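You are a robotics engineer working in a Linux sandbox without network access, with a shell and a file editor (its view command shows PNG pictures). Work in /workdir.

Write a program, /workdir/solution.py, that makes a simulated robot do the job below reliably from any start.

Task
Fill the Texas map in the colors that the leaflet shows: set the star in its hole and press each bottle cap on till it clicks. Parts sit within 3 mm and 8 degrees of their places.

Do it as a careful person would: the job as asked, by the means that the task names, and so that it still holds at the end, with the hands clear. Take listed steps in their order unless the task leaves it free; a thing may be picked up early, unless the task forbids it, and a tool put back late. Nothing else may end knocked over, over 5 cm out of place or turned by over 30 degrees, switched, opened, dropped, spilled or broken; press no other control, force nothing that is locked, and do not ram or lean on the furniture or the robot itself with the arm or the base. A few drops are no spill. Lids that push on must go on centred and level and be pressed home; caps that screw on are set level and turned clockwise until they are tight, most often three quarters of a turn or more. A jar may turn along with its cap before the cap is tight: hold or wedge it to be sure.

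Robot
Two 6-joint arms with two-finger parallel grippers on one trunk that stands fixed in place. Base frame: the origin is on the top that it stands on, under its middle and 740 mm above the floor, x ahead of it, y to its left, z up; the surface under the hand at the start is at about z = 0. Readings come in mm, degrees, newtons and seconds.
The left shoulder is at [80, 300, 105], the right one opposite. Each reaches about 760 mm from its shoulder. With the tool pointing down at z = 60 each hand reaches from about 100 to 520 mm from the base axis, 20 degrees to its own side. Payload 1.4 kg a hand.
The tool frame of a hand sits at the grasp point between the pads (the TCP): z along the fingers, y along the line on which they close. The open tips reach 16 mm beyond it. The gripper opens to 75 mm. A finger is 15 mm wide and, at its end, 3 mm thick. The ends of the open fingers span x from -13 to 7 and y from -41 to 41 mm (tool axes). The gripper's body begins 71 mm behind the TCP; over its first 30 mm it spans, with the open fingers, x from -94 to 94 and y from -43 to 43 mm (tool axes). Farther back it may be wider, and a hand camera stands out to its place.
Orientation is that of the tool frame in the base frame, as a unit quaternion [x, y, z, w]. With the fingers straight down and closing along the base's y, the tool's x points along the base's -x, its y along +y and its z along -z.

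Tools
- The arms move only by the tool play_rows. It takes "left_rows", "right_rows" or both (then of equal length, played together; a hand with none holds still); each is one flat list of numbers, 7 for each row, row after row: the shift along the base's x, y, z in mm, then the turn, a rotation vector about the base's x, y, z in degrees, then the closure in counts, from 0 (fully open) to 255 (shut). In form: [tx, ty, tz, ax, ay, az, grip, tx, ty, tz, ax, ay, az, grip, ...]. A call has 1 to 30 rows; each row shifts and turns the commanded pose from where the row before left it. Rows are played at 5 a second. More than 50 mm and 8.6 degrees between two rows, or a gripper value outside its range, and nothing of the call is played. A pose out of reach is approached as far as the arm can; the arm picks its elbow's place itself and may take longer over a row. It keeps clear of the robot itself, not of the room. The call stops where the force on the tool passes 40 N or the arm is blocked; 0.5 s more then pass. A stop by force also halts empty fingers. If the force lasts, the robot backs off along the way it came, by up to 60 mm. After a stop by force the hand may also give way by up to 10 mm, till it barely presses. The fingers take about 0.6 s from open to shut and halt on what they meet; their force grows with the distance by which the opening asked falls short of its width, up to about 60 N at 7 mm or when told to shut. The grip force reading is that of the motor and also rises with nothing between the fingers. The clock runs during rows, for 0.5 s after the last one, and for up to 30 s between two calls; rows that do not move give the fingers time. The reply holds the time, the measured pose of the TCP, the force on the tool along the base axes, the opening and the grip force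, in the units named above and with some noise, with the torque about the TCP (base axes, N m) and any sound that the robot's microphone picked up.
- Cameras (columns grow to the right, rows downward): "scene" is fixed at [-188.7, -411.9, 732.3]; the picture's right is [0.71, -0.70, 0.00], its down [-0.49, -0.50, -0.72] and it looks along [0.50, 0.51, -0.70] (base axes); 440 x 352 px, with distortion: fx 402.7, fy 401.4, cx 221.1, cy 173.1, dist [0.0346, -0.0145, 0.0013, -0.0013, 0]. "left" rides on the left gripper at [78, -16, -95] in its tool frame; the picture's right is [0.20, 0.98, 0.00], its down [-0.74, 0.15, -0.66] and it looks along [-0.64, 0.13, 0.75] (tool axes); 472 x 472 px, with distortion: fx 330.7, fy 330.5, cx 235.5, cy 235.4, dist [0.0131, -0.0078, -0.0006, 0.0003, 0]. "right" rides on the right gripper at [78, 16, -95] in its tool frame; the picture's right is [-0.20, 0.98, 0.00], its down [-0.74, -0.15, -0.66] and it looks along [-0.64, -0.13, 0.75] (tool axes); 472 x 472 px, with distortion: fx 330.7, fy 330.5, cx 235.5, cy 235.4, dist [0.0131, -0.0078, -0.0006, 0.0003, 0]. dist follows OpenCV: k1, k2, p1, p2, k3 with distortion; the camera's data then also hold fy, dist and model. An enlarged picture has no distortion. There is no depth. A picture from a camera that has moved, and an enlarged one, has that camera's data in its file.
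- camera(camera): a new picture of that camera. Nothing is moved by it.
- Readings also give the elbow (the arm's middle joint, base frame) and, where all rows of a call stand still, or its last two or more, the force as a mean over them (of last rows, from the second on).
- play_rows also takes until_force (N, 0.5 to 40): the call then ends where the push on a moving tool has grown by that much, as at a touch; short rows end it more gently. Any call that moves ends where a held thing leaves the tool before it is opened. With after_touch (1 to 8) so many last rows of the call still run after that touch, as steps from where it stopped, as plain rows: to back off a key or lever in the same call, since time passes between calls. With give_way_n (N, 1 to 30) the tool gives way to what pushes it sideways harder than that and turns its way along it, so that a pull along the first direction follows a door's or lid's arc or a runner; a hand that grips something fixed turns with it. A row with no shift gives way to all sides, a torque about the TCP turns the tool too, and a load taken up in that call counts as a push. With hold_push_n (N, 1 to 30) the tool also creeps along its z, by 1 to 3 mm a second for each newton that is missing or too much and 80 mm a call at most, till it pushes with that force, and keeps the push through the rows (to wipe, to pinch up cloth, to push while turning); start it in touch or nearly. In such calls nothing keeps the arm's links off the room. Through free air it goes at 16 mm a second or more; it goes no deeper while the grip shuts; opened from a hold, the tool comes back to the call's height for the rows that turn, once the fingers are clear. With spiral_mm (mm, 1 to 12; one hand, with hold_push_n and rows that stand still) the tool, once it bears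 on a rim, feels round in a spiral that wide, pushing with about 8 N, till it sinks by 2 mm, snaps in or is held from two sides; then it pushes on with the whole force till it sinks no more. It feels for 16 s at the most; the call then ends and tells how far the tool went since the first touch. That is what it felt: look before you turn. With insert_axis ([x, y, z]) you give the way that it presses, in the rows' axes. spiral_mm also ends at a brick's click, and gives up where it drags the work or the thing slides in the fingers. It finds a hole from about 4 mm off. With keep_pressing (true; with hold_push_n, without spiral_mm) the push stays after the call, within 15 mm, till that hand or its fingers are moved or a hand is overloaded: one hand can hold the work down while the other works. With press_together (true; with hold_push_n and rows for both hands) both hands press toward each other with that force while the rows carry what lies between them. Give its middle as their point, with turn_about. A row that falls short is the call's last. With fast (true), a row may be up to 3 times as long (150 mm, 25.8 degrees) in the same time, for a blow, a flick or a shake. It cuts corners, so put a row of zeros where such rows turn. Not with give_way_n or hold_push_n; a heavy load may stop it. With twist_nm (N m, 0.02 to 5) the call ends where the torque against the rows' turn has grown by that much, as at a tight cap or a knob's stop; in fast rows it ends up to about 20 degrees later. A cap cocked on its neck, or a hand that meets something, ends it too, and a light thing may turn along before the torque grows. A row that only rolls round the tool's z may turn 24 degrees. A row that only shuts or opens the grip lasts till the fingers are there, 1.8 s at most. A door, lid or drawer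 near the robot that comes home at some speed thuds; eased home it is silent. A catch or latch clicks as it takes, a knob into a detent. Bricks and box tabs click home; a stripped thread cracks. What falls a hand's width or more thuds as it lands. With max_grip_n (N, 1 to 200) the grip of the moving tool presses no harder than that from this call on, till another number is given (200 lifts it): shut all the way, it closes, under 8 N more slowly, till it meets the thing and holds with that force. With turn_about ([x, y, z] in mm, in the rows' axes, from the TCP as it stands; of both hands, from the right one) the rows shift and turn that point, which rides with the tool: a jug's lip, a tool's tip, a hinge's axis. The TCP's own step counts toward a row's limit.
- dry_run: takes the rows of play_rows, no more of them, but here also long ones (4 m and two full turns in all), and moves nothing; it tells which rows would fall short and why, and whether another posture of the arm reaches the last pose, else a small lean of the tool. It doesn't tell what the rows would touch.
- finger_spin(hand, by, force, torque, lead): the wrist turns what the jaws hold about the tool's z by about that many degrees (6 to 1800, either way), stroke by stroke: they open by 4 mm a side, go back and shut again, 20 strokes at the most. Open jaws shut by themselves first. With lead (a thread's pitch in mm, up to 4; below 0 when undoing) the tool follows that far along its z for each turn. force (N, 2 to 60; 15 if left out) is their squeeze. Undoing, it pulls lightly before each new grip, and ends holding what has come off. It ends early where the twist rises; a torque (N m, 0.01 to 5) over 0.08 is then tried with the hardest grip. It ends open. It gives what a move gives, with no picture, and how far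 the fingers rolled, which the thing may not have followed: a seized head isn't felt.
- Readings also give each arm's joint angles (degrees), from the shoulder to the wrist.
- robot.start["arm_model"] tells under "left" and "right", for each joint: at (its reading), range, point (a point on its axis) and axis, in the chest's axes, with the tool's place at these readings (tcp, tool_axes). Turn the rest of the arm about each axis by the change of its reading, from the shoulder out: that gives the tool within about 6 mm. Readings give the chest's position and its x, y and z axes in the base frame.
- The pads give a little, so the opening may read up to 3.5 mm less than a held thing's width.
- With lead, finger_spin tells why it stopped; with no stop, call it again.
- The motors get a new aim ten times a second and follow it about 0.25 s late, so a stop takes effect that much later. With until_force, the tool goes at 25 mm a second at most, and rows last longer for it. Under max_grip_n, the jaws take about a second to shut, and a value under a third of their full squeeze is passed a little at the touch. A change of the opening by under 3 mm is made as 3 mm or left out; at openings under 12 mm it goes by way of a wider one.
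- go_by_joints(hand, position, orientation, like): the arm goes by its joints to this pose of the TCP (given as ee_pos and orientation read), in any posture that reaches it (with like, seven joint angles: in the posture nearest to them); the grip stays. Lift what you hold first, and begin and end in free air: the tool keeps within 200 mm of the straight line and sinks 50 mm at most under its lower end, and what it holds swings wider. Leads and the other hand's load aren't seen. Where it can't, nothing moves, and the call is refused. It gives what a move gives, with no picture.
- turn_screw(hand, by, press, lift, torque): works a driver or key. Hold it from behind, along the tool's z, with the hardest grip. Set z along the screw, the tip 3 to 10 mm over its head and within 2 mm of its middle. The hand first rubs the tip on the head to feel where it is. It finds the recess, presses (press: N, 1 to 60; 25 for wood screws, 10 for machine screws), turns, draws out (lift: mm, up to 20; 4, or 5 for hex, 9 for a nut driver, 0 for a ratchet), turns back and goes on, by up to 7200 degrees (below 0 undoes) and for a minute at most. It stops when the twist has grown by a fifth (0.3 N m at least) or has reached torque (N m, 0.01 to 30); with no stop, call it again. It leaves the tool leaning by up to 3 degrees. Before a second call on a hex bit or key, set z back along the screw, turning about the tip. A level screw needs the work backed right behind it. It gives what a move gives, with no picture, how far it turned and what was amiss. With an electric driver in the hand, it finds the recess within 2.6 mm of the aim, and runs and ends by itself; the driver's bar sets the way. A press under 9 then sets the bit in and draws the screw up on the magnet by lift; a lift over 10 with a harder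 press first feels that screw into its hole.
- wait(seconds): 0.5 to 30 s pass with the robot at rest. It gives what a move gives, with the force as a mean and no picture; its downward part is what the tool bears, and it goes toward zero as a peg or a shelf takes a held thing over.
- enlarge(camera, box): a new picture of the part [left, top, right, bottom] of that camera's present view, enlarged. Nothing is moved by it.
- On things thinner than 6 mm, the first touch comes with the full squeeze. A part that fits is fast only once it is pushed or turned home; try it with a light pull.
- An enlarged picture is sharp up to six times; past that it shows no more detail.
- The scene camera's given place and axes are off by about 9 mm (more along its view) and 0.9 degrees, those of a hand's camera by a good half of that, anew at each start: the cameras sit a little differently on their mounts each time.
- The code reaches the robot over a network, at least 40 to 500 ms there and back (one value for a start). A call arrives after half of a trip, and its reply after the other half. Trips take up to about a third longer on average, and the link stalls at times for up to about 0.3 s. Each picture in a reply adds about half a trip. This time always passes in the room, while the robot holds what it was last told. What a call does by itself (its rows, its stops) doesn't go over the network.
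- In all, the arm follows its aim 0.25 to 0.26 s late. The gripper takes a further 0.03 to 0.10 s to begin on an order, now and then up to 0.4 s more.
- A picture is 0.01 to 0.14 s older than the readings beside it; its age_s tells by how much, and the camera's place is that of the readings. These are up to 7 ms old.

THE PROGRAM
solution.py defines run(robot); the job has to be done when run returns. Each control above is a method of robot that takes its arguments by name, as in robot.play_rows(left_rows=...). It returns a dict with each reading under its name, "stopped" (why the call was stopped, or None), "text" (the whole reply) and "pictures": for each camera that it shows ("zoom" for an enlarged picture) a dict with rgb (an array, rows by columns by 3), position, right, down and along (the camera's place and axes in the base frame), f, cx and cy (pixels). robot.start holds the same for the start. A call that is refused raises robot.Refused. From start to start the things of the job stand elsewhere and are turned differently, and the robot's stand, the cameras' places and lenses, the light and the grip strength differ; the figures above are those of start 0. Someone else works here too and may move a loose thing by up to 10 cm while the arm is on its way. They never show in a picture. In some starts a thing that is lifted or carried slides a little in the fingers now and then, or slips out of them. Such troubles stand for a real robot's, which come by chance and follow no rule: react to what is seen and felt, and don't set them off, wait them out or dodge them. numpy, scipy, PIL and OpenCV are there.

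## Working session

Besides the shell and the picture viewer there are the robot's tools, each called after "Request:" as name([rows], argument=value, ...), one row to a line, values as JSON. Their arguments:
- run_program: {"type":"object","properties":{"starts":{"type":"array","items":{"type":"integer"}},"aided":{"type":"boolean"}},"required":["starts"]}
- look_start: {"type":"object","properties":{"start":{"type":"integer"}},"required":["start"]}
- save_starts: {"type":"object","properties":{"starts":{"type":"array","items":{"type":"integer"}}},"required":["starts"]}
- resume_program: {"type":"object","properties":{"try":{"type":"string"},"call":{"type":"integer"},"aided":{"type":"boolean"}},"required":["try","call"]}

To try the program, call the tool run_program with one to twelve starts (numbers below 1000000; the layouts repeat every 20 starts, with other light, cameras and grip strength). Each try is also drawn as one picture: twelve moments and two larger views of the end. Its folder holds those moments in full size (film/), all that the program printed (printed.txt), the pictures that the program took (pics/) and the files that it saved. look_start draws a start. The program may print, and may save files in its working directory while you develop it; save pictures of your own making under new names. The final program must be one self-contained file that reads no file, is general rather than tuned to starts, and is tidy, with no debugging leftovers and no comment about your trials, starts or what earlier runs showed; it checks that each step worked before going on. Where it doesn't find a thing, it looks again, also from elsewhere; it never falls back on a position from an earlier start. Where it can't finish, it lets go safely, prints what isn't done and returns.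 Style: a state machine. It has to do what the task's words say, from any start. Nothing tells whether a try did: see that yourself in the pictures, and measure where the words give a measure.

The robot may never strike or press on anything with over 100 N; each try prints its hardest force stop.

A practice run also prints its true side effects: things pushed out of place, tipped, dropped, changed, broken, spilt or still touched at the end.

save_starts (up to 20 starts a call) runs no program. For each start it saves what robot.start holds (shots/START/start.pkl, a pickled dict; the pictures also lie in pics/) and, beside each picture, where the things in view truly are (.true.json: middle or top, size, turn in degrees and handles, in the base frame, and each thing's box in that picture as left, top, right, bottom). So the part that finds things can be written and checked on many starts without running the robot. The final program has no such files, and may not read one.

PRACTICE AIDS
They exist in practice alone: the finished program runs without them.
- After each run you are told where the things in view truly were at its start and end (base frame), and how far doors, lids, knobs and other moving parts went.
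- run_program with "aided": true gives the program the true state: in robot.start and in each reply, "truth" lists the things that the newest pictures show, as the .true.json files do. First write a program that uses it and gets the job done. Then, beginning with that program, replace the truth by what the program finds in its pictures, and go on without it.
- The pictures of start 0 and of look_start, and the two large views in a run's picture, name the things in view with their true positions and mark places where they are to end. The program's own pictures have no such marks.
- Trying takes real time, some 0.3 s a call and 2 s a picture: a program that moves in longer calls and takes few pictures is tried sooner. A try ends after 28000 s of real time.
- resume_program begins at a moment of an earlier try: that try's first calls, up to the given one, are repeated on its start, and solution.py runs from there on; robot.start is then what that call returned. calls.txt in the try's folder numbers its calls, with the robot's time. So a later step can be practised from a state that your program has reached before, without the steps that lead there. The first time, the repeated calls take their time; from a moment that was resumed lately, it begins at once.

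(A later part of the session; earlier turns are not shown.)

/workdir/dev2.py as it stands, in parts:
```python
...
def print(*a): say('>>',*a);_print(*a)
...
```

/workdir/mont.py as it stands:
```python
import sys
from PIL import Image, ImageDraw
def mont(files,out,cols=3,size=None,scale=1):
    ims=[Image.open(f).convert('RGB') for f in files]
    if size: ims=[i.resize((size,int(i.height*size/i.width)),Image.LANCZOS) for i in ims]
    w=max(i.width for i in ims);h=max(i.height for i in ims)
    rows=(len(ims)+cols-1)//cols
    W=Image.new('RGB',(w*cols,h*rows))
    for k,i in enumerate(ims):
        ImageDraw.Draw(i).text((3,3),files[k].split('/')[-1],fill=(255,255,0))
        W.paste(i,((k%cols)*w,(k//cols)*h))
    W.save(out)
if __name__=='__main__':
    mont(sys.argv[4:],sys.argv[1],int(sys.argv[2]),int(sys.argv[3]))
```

```bash
cd /workdir/runs/014_start2 && ls pics/*.png | wc -l; ls -l --time-style=full-iso pics/*.png | awk '{print substr($7,1,8),$9}' | sed 's/pics\///' | awk 'NR%6==0' | tr '\n' ' '; echo; ls -l --time-style=full-iso . pics | tail -8; ls -l --time-style=full-iso; ps aux | head -20; nproc; free -g
```

```text
1080
00:00:00 007_left.png 00:00:00 026_left.png 00:00:00 049_right.png 00:00:00 065_right.png 00:00:00 084_zoom.png 00:00:00 1000_zoom.png 00:00:00 1017_left.png 00:00:00 1030_zoom.png 00:00:00 1048_left.png 00:00:00 1061_zoom.png 00:00:00 1075_left.png 00:00:00 1088_left.png 00:00:00 1102_zoom.png 00:00:00 1119_left.png 00:00:00 1131_left.png 00:00:00 1146_left.png 00:00:00 1160_left.png 00:00:00 1173_zoom.png 00:00:00 1190_left.png 00:00:00 1202_left.png 00:00:00 1218_left.png 00:00:00 1231_left.png 00:00:00 1244_zoom.png 00:00:00 1261_left.png 00:00:00 1273_left.png 00:00:00 1283_zoom.png 00:00:00 1306_zoom.png 00:00:00 131_right.png 00:00:00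 1331_left.png 00:00:00 1345_zoom.png 00:00:00 1362_left.png 00:00:00 1376_left.png 00:00:00 1388_left.png 00:00:00 1400_left.png 00:00:00 1413_left.png 00:00:00 1428_left.png 00:00:00 1446_zoom.png 00:00:00 1470_zoom.png 00:00:00 148_right.png 00:00:00 1504_left.png 00:00:00 1517_zoom.png 00:00:00 1537_zoom.png 00:00:00 1551_left.png 00:00:00 1571_zoom.png 00:00:00 1585_scene.png 00:00:00 1596_left.png 00:00:00 1611_left.png 00:00:00 1626_left.png 00:00:00 1637_zoom.png 00:00:00 1651_left.png 00:00:00 1666_left.png 00:00:00 1680_left.png 00:00:00 1694_left.png 00:00:00 1707_zoom.png 00:00:00 1729_zoom.png 00:00:00 1740_zoom.png 00:00:00 1761_zoom.png 00:00:00 1780_zoom.png 00:00:00 1795_zoom.png 00:00:00 1809_left.png 00:00:00 1821_left.png 00:00:00 1842_zoom.png 00:00:00 1855_left.png 00:00:00 1871_left.png 00:00:00 1883_left.png 00:00:00 1895_left.png 00:00:00 1906_left.png 00:00:00 1919_left.png 00:00:00 1933_left.png 00:00:00 1947_left.png 00:00:00 1959_left.png 00:00:00 1970_left.png 00:00:00 1982_left.png 00:00:00 1994_left.png 00:00:00 2008_left.png 00:00:00 201_zoom.png 00:00:00 2032_left.png 00:00:00 2046_left.png 00:00:00 2059_zoom.png 00:00:00 2073_left.png 00:00:00 2085_left.png 00:00:00 2097_left.png 00:00:00 2107_left.png 00:00:00 2119_left.png 00:00:00 2129_left.png 00:00:00 2141_left.png 00:00:00 2155_left.png 00:00:00 2167_left.png 00:00:00 2180_left.png 00:00:00 2192_left.png 00:00:00 2206_left.png 00:00:00 2216_left.png 00:00:00 2228_left.png 00:00:00 223_zoom.png 00:00:00 2252_left.png 00:00:00 2264_left.png 00:00:00 2276_left.png 00:00:00 2288_left.png 00:00:00 2301_left.png 00:00:00 2315_left.png 00:00:00 2325_zoom.png 00:00:00 233_left.png 00:00:00 2350_left.png 00:00:00 2362_left.png 00:00:00 2374_left.png 00:00:00 2386_left.png 00:00:00 2397_left.png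 00:00:00 2410_left.png 00:00:00 2425_left.png 00:00:00 2434_zoom.png 00:00:00 2449_left.png 00:00:00 245_zoom.png 00:00:00 2473_left.png 00:00:00 2485_left.png 00:00:00 2499_left.png 00:00:00 2511_left.png 00:00:00 2526_left.png 00:00:00 2536_zoom.png 00:00:00 2551_zoom.png 00:00:00 2565_left.png 00:00:00 2578_left.png 00:00:00 2591_zoom.png 00:00:00 2605_zoom.png 00:00:00 2619_left.png 00:00:00 2633_left.png 00:00:00 2646_left.png 00:00:00 265_left.png 00:00:00 266_zoom.png 00:00:00 2684_left.png 00:00:00 2698_zoom.png 00:00:00 2712_zoom.png 00:00:00 2726_left.png 00:00:00 2739_left.png 00:00:00 287_left.png 00:00:00 303_left.png 00:00:00 318_left.png 00:00:00 334_left.png 00:00:00 349_left.png 00:00:00 365_left.png 00:00:00 381_left.png 00:00:00 397_left.png 00:00:00 413_left.png 00:00:00 428_left.png 00:00:00 444_left.png 00:00:00 460_left.png 00:00:00 475_left.png 00:00:00 491_left.png 00:00:00 506_left.png 00:00:00 522_left.png 00:00:00 538_left.png 00:00:00 553_left.png 00:00:00 569_left.png 00:00:00 584_left.png 00:00:00 600_left.png 00:00:00 615_left.png 00:00:00 631_left.png 00:00:00 646_left.png 00:00:00 662_left.png 00:00:00 677_left.png 00:00:00 693_left.png 00:00:00 708_left.png 00:00:00 723_left.png 00:00:00 739_left.png 00:00:00 754_left.png 00:00:00 770_left.png 00:00:00 785_left.png 00:00:00 800_left.png 00:00:00 816_left.png 00:00:00 831_left.png 00:00:00 846_left.png 00:00:00 861_left.png 00:00:00 876_left.png 00:00:00 891_left.png 00:00:00 907_left.png 00:00:00 922_left.png 00:00:00 937_left.png 00:00:00 953_left.png 00:00:00 968_left.png 00:00:00 983_left.png 00:00:00 999_left.png 
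-rw-r--r-- 1 agent agent    196 1970-01-01 00:00:00.000000000 +0000 990_zoom.json
-rw-r--r-- 1 agent agent 297478 1970-01-01 00:00:00.000000000 +0000 990_zoom.png
-rw-r--r-- 1 agent agent    275 1970-01-01 00:00:00.000000000 +0000 994_left.json
-rw-r--r-- 1 agent agent 308167 1970-01-01 00:00:00.000000000 +0000 994_left.png
-rw-r--r-- 1 agent agent    274 1970-01-01 00:00:00.000000000 +0000 997_left.json
-rw-r--r-- 1 agent agent 319862 1970-01-01 00:00:00.000000000 +0000 997_left.png
-rw-r--r-- 1 agent agent    275 1970-01-01 00:00:00.000000000 +0000 999_left.json
-rw-r--r-- 1 agent agent 309905 1970-01-01 00:00:00.000000000 +0000 999_left.png
total 140
drwxr-xr-x 2 agent agent 73728 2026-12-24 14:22:52.340504150 +0000 pics
-rw-r--r-- 1 agent agent   707 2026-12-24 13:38:31.572170843 +0000 printed.txt
-rw-r--r-- 1 agent agent 59977 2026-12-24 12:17:20.780201446 +0000 solution.py
USER       PID %CPU %MEM    VSZ   RSS TTY      STAT START   TIME COMMAND
root         1  0.2  0.3  64856 12856 ?        S<Ll 11:10   0:38 /process_api --firecracker-init --addr 0.0.0.0:2024 --max-ws-buffer-size 32768 --block-local-connections --log-vsock-port 5002 --control-vsock-port 5001 --listen-vsock-port 2024 --tcp-readiness-only --auth-required
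root         2  0.0  0.0      0     0 ?        S    11:10   0:00 [kthreadd]
root         3  0.0  0.0      0     0 ?        S    11:10   0:00 [pool_workqueue_release]
root         4  0.0  0.0      0     0 ?        I<   11:10   0:00 [kworker/R-rcu_gp]
root         5  0.0  0.0      0     0 ?        I<   11:10   0:00 [kworker/R-sync_wq]
root         6  0.0  0.0      0     0 ?        I<   11:10   0:00 [kworker/R-kvfree_rcu_reclaim]
root         7  0.0  0.0      0     0 ?        I<   11:10   0:00 [kworker/R-slub_flushwq]
root         8  0.0  0.0      0     0 ?        I<   11:10   0:00 [kworker/R-netns]
root        10  0.0  0.0      0     0 ?        I<   11:10   0:00 [kworker/0:0H-kblockd]
root        13  0.0  0.0      0     0 ?        I<   11:10   0:00 [kworker/R-mm_percpu_wq]
root        14  0.0  0.0      0     0 ?        S    11:10   0:00 [ksoftirqd/0]
root        15  0.0  0.0      0     0 ?        I    11:10   0:02 [rcu_preempt]
root        16  0.0  0.0      0     0 ?        S    11:10   0:00 [rcu_exp_par_gp_kthread_worker/0]
root        17  0.0  0.0      0     0 ?        S    11:10   0:00 [rcu_exp_gp_kthread_worker]
root        18  0.0  0.0      0     0 ?        S    11:10   0:00 [migration/0]
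root        19  0.0  0.0      0     0 ?        I<   11:10   0:00 [kworker/R-vmap_drain]
root        20  0.0  0.0      0     0 ?        I<   11:10   0:00 [kworker/R-vmap_drain_helpers]
root        21  0.0  0.0      0     0 ?        S    11:10   0:00 [cpuhp/0]
root        22  0.0  0.0      0     0 ?        S    11:10   0:00 [cpuhp/1]
2
               total        used        free      shared  buff/cache   available
Mem:               3           0           3           0           0           3
Swap:              0           0           0
```

```bash
cd /workdir && cat > pl.py <<'E'
import sys,glob,os
r=sys.argv[1];a,b=int(sys.argv[2]),int(sys.argv[3]);pat=sys.argv[4] if len(sys.argv)>4 else ''
fs=sorted(glob.glob(f'runs/{r}/pics/*{pat}.png'),key=lambda f:int(os.path.basename(f).split('_')[0]))
print(' '.join(f for f in fs if a<=int(os.path.basename(f).split('_')[0])<=b))
E
python3 pl.py 014_start2 0 330 | sed 's/runs.014_start2.pics.//g; s/.png//g'; python3 pl.py 014_start2 0 9999 scene | sed 's/runs.014_start2.pics.//g; s/_scene.png//g'; python3 mont.py v/a.png 6 270 $(python3 pl.py 014_start2 195 290)
```

```text
000_scene 000_left 000_right 001_scene 005_left 007_left 011_right 014_right 017_scene 019_right 022_right 026_left 028_left 033_zoom 037_zoom 042_zoom 044_zoom 049_right 050_zoom 055_right 056_zoom 061_right 062_zoom 065_right 068_right 069_zoom 073_zoom 077_zoom 081_zoom 084_zoom 089_right 090_zoom 094_right 095_zoom 098_right 106_right 107_zoom 111_zoom 114_zoom 119_zoom 121_zoom 126_right 127_zoom 131_right 132_zoom 137_right 138_zoom 140_right 148_right 149_zoom 154_zoom 157_zoom 162_zoom 164_zoom 168_left 171_left 173_left 174_zoom 178_left 179_zoom 184_left 187_left 189_left 190_zoom 195_left 198_left 200_left 201_zoom 206_left 209_left 211_left 212_zoom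 217_left 220_left 222_left 223_zoom 227_left 231_left 233_left 234_zoom 238_left 242_left 244_left 245_zoom 249_left 252_left 255_left 256_zoom 260_left 263_left 265_left 266_zoom 271_left 274_left 276_left 277_zoom 281_left 285_left 287_left 288_zoom 292_left 295_left 297_left 298_zoom 303_left 306_left 308_left 309_zoom 312_left 315_left 318_left 319_zoom 323_left 326_left 328_left 329_zoom
000 001 017 1437 1585 1592
```

View /workdir/v/a.png

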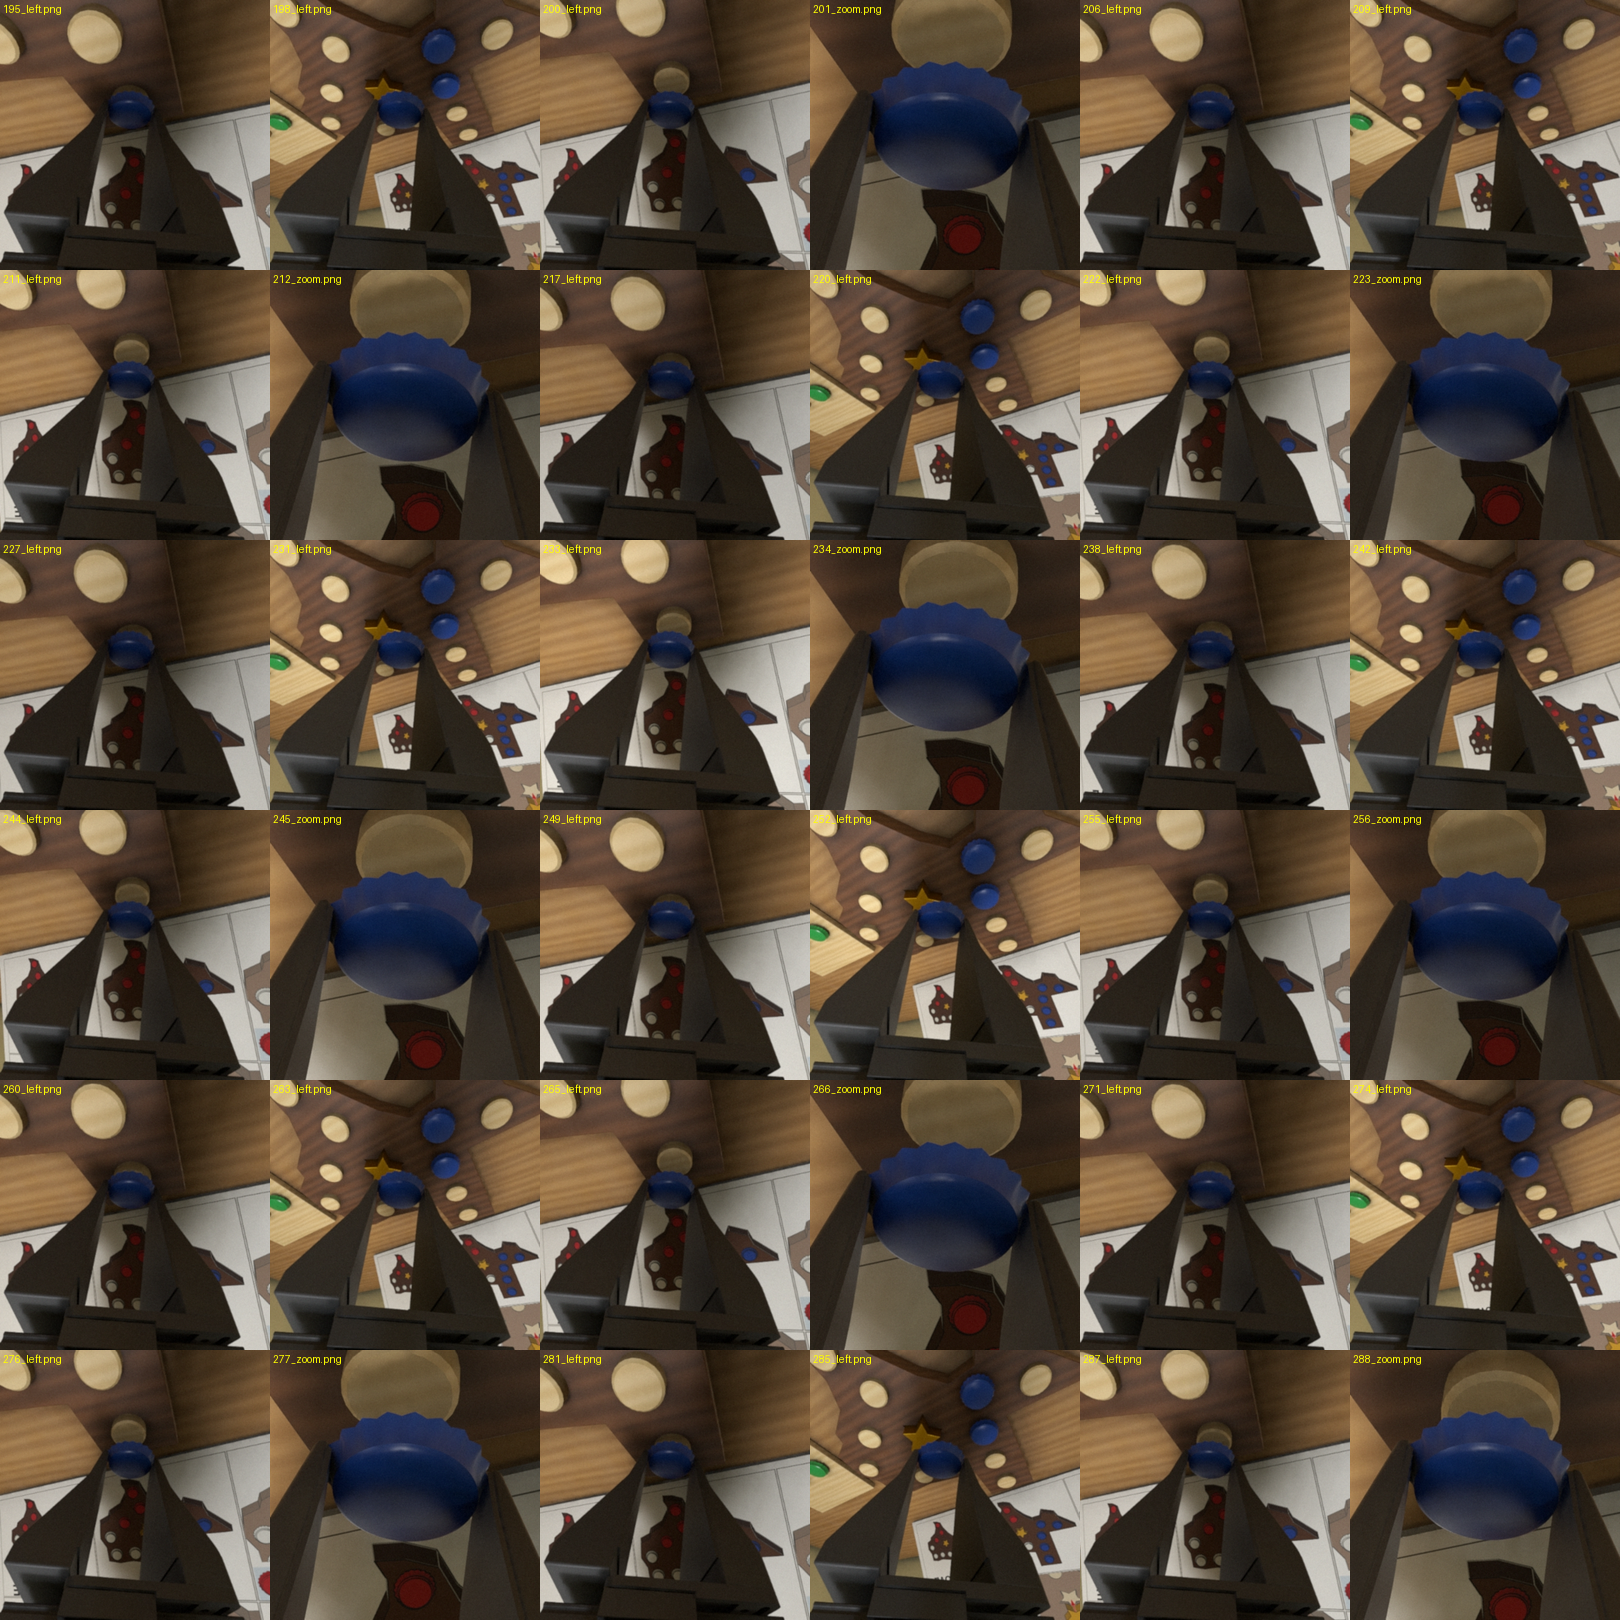

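```bash
cd /workdir && for r in runs/00[7-9]* runs/01[0-3]*; do echo $r $(stat -c %y $r/solution.py | cut -c12-19) $(stat -c %y $r/printed.txt | cut -c12-19) $(stat -c %y $r/film.png | cut -c12-19) calls $(wc -l < $r/calls.txt) pics $(ls $r/pics/*.png | wc -l) $(tail -1 $r/calls.txt); done; python3 mont.py v/a.png 8 200 $(python3 pl.py 014_start2 1268 1345) $(python3 pl.py 014_start2 1425 1600 | cut -d' ' -f1-48)
```

```text
runs/007_start2 11:40:24 11:41:52 00:00:00 calls 48 pics 33 48 68.6 s camera
runs/007_start3 11:40:24 11:41:34 00:00:00 calls 48 pics 33 48 46.5 s camera
runs/008_start3 11:44:19 11:45:06 00:00:00 calls 120 pics 3 120 23.1 s play_rows
runs/009_start10 11:46:26 11:46:53 00:00:00 calls 12 pics 9 12 22.7 s camera
runs/010_start3 11:48:04 11:48:54 00:00:00 calls 130 pics 3 130 14.6 s dry_run
runs/011_start2 11:51:58 11:54:42 00:00:00 calls 79 pics 27 79 102.8 s camera
runs/012_start2 11:56:08 12:01:35 00:00:00 calls 137 pics 31 137 195.1 s camera
runs/013_start2 12:05:19 12:08:19 00:00:00 calls 76 pics 25 76 97.6 s camera
runs/013_start3 12:05:19 12:07:52 00:00:00 calls 82 pics 25 82 77.2 s camera
```

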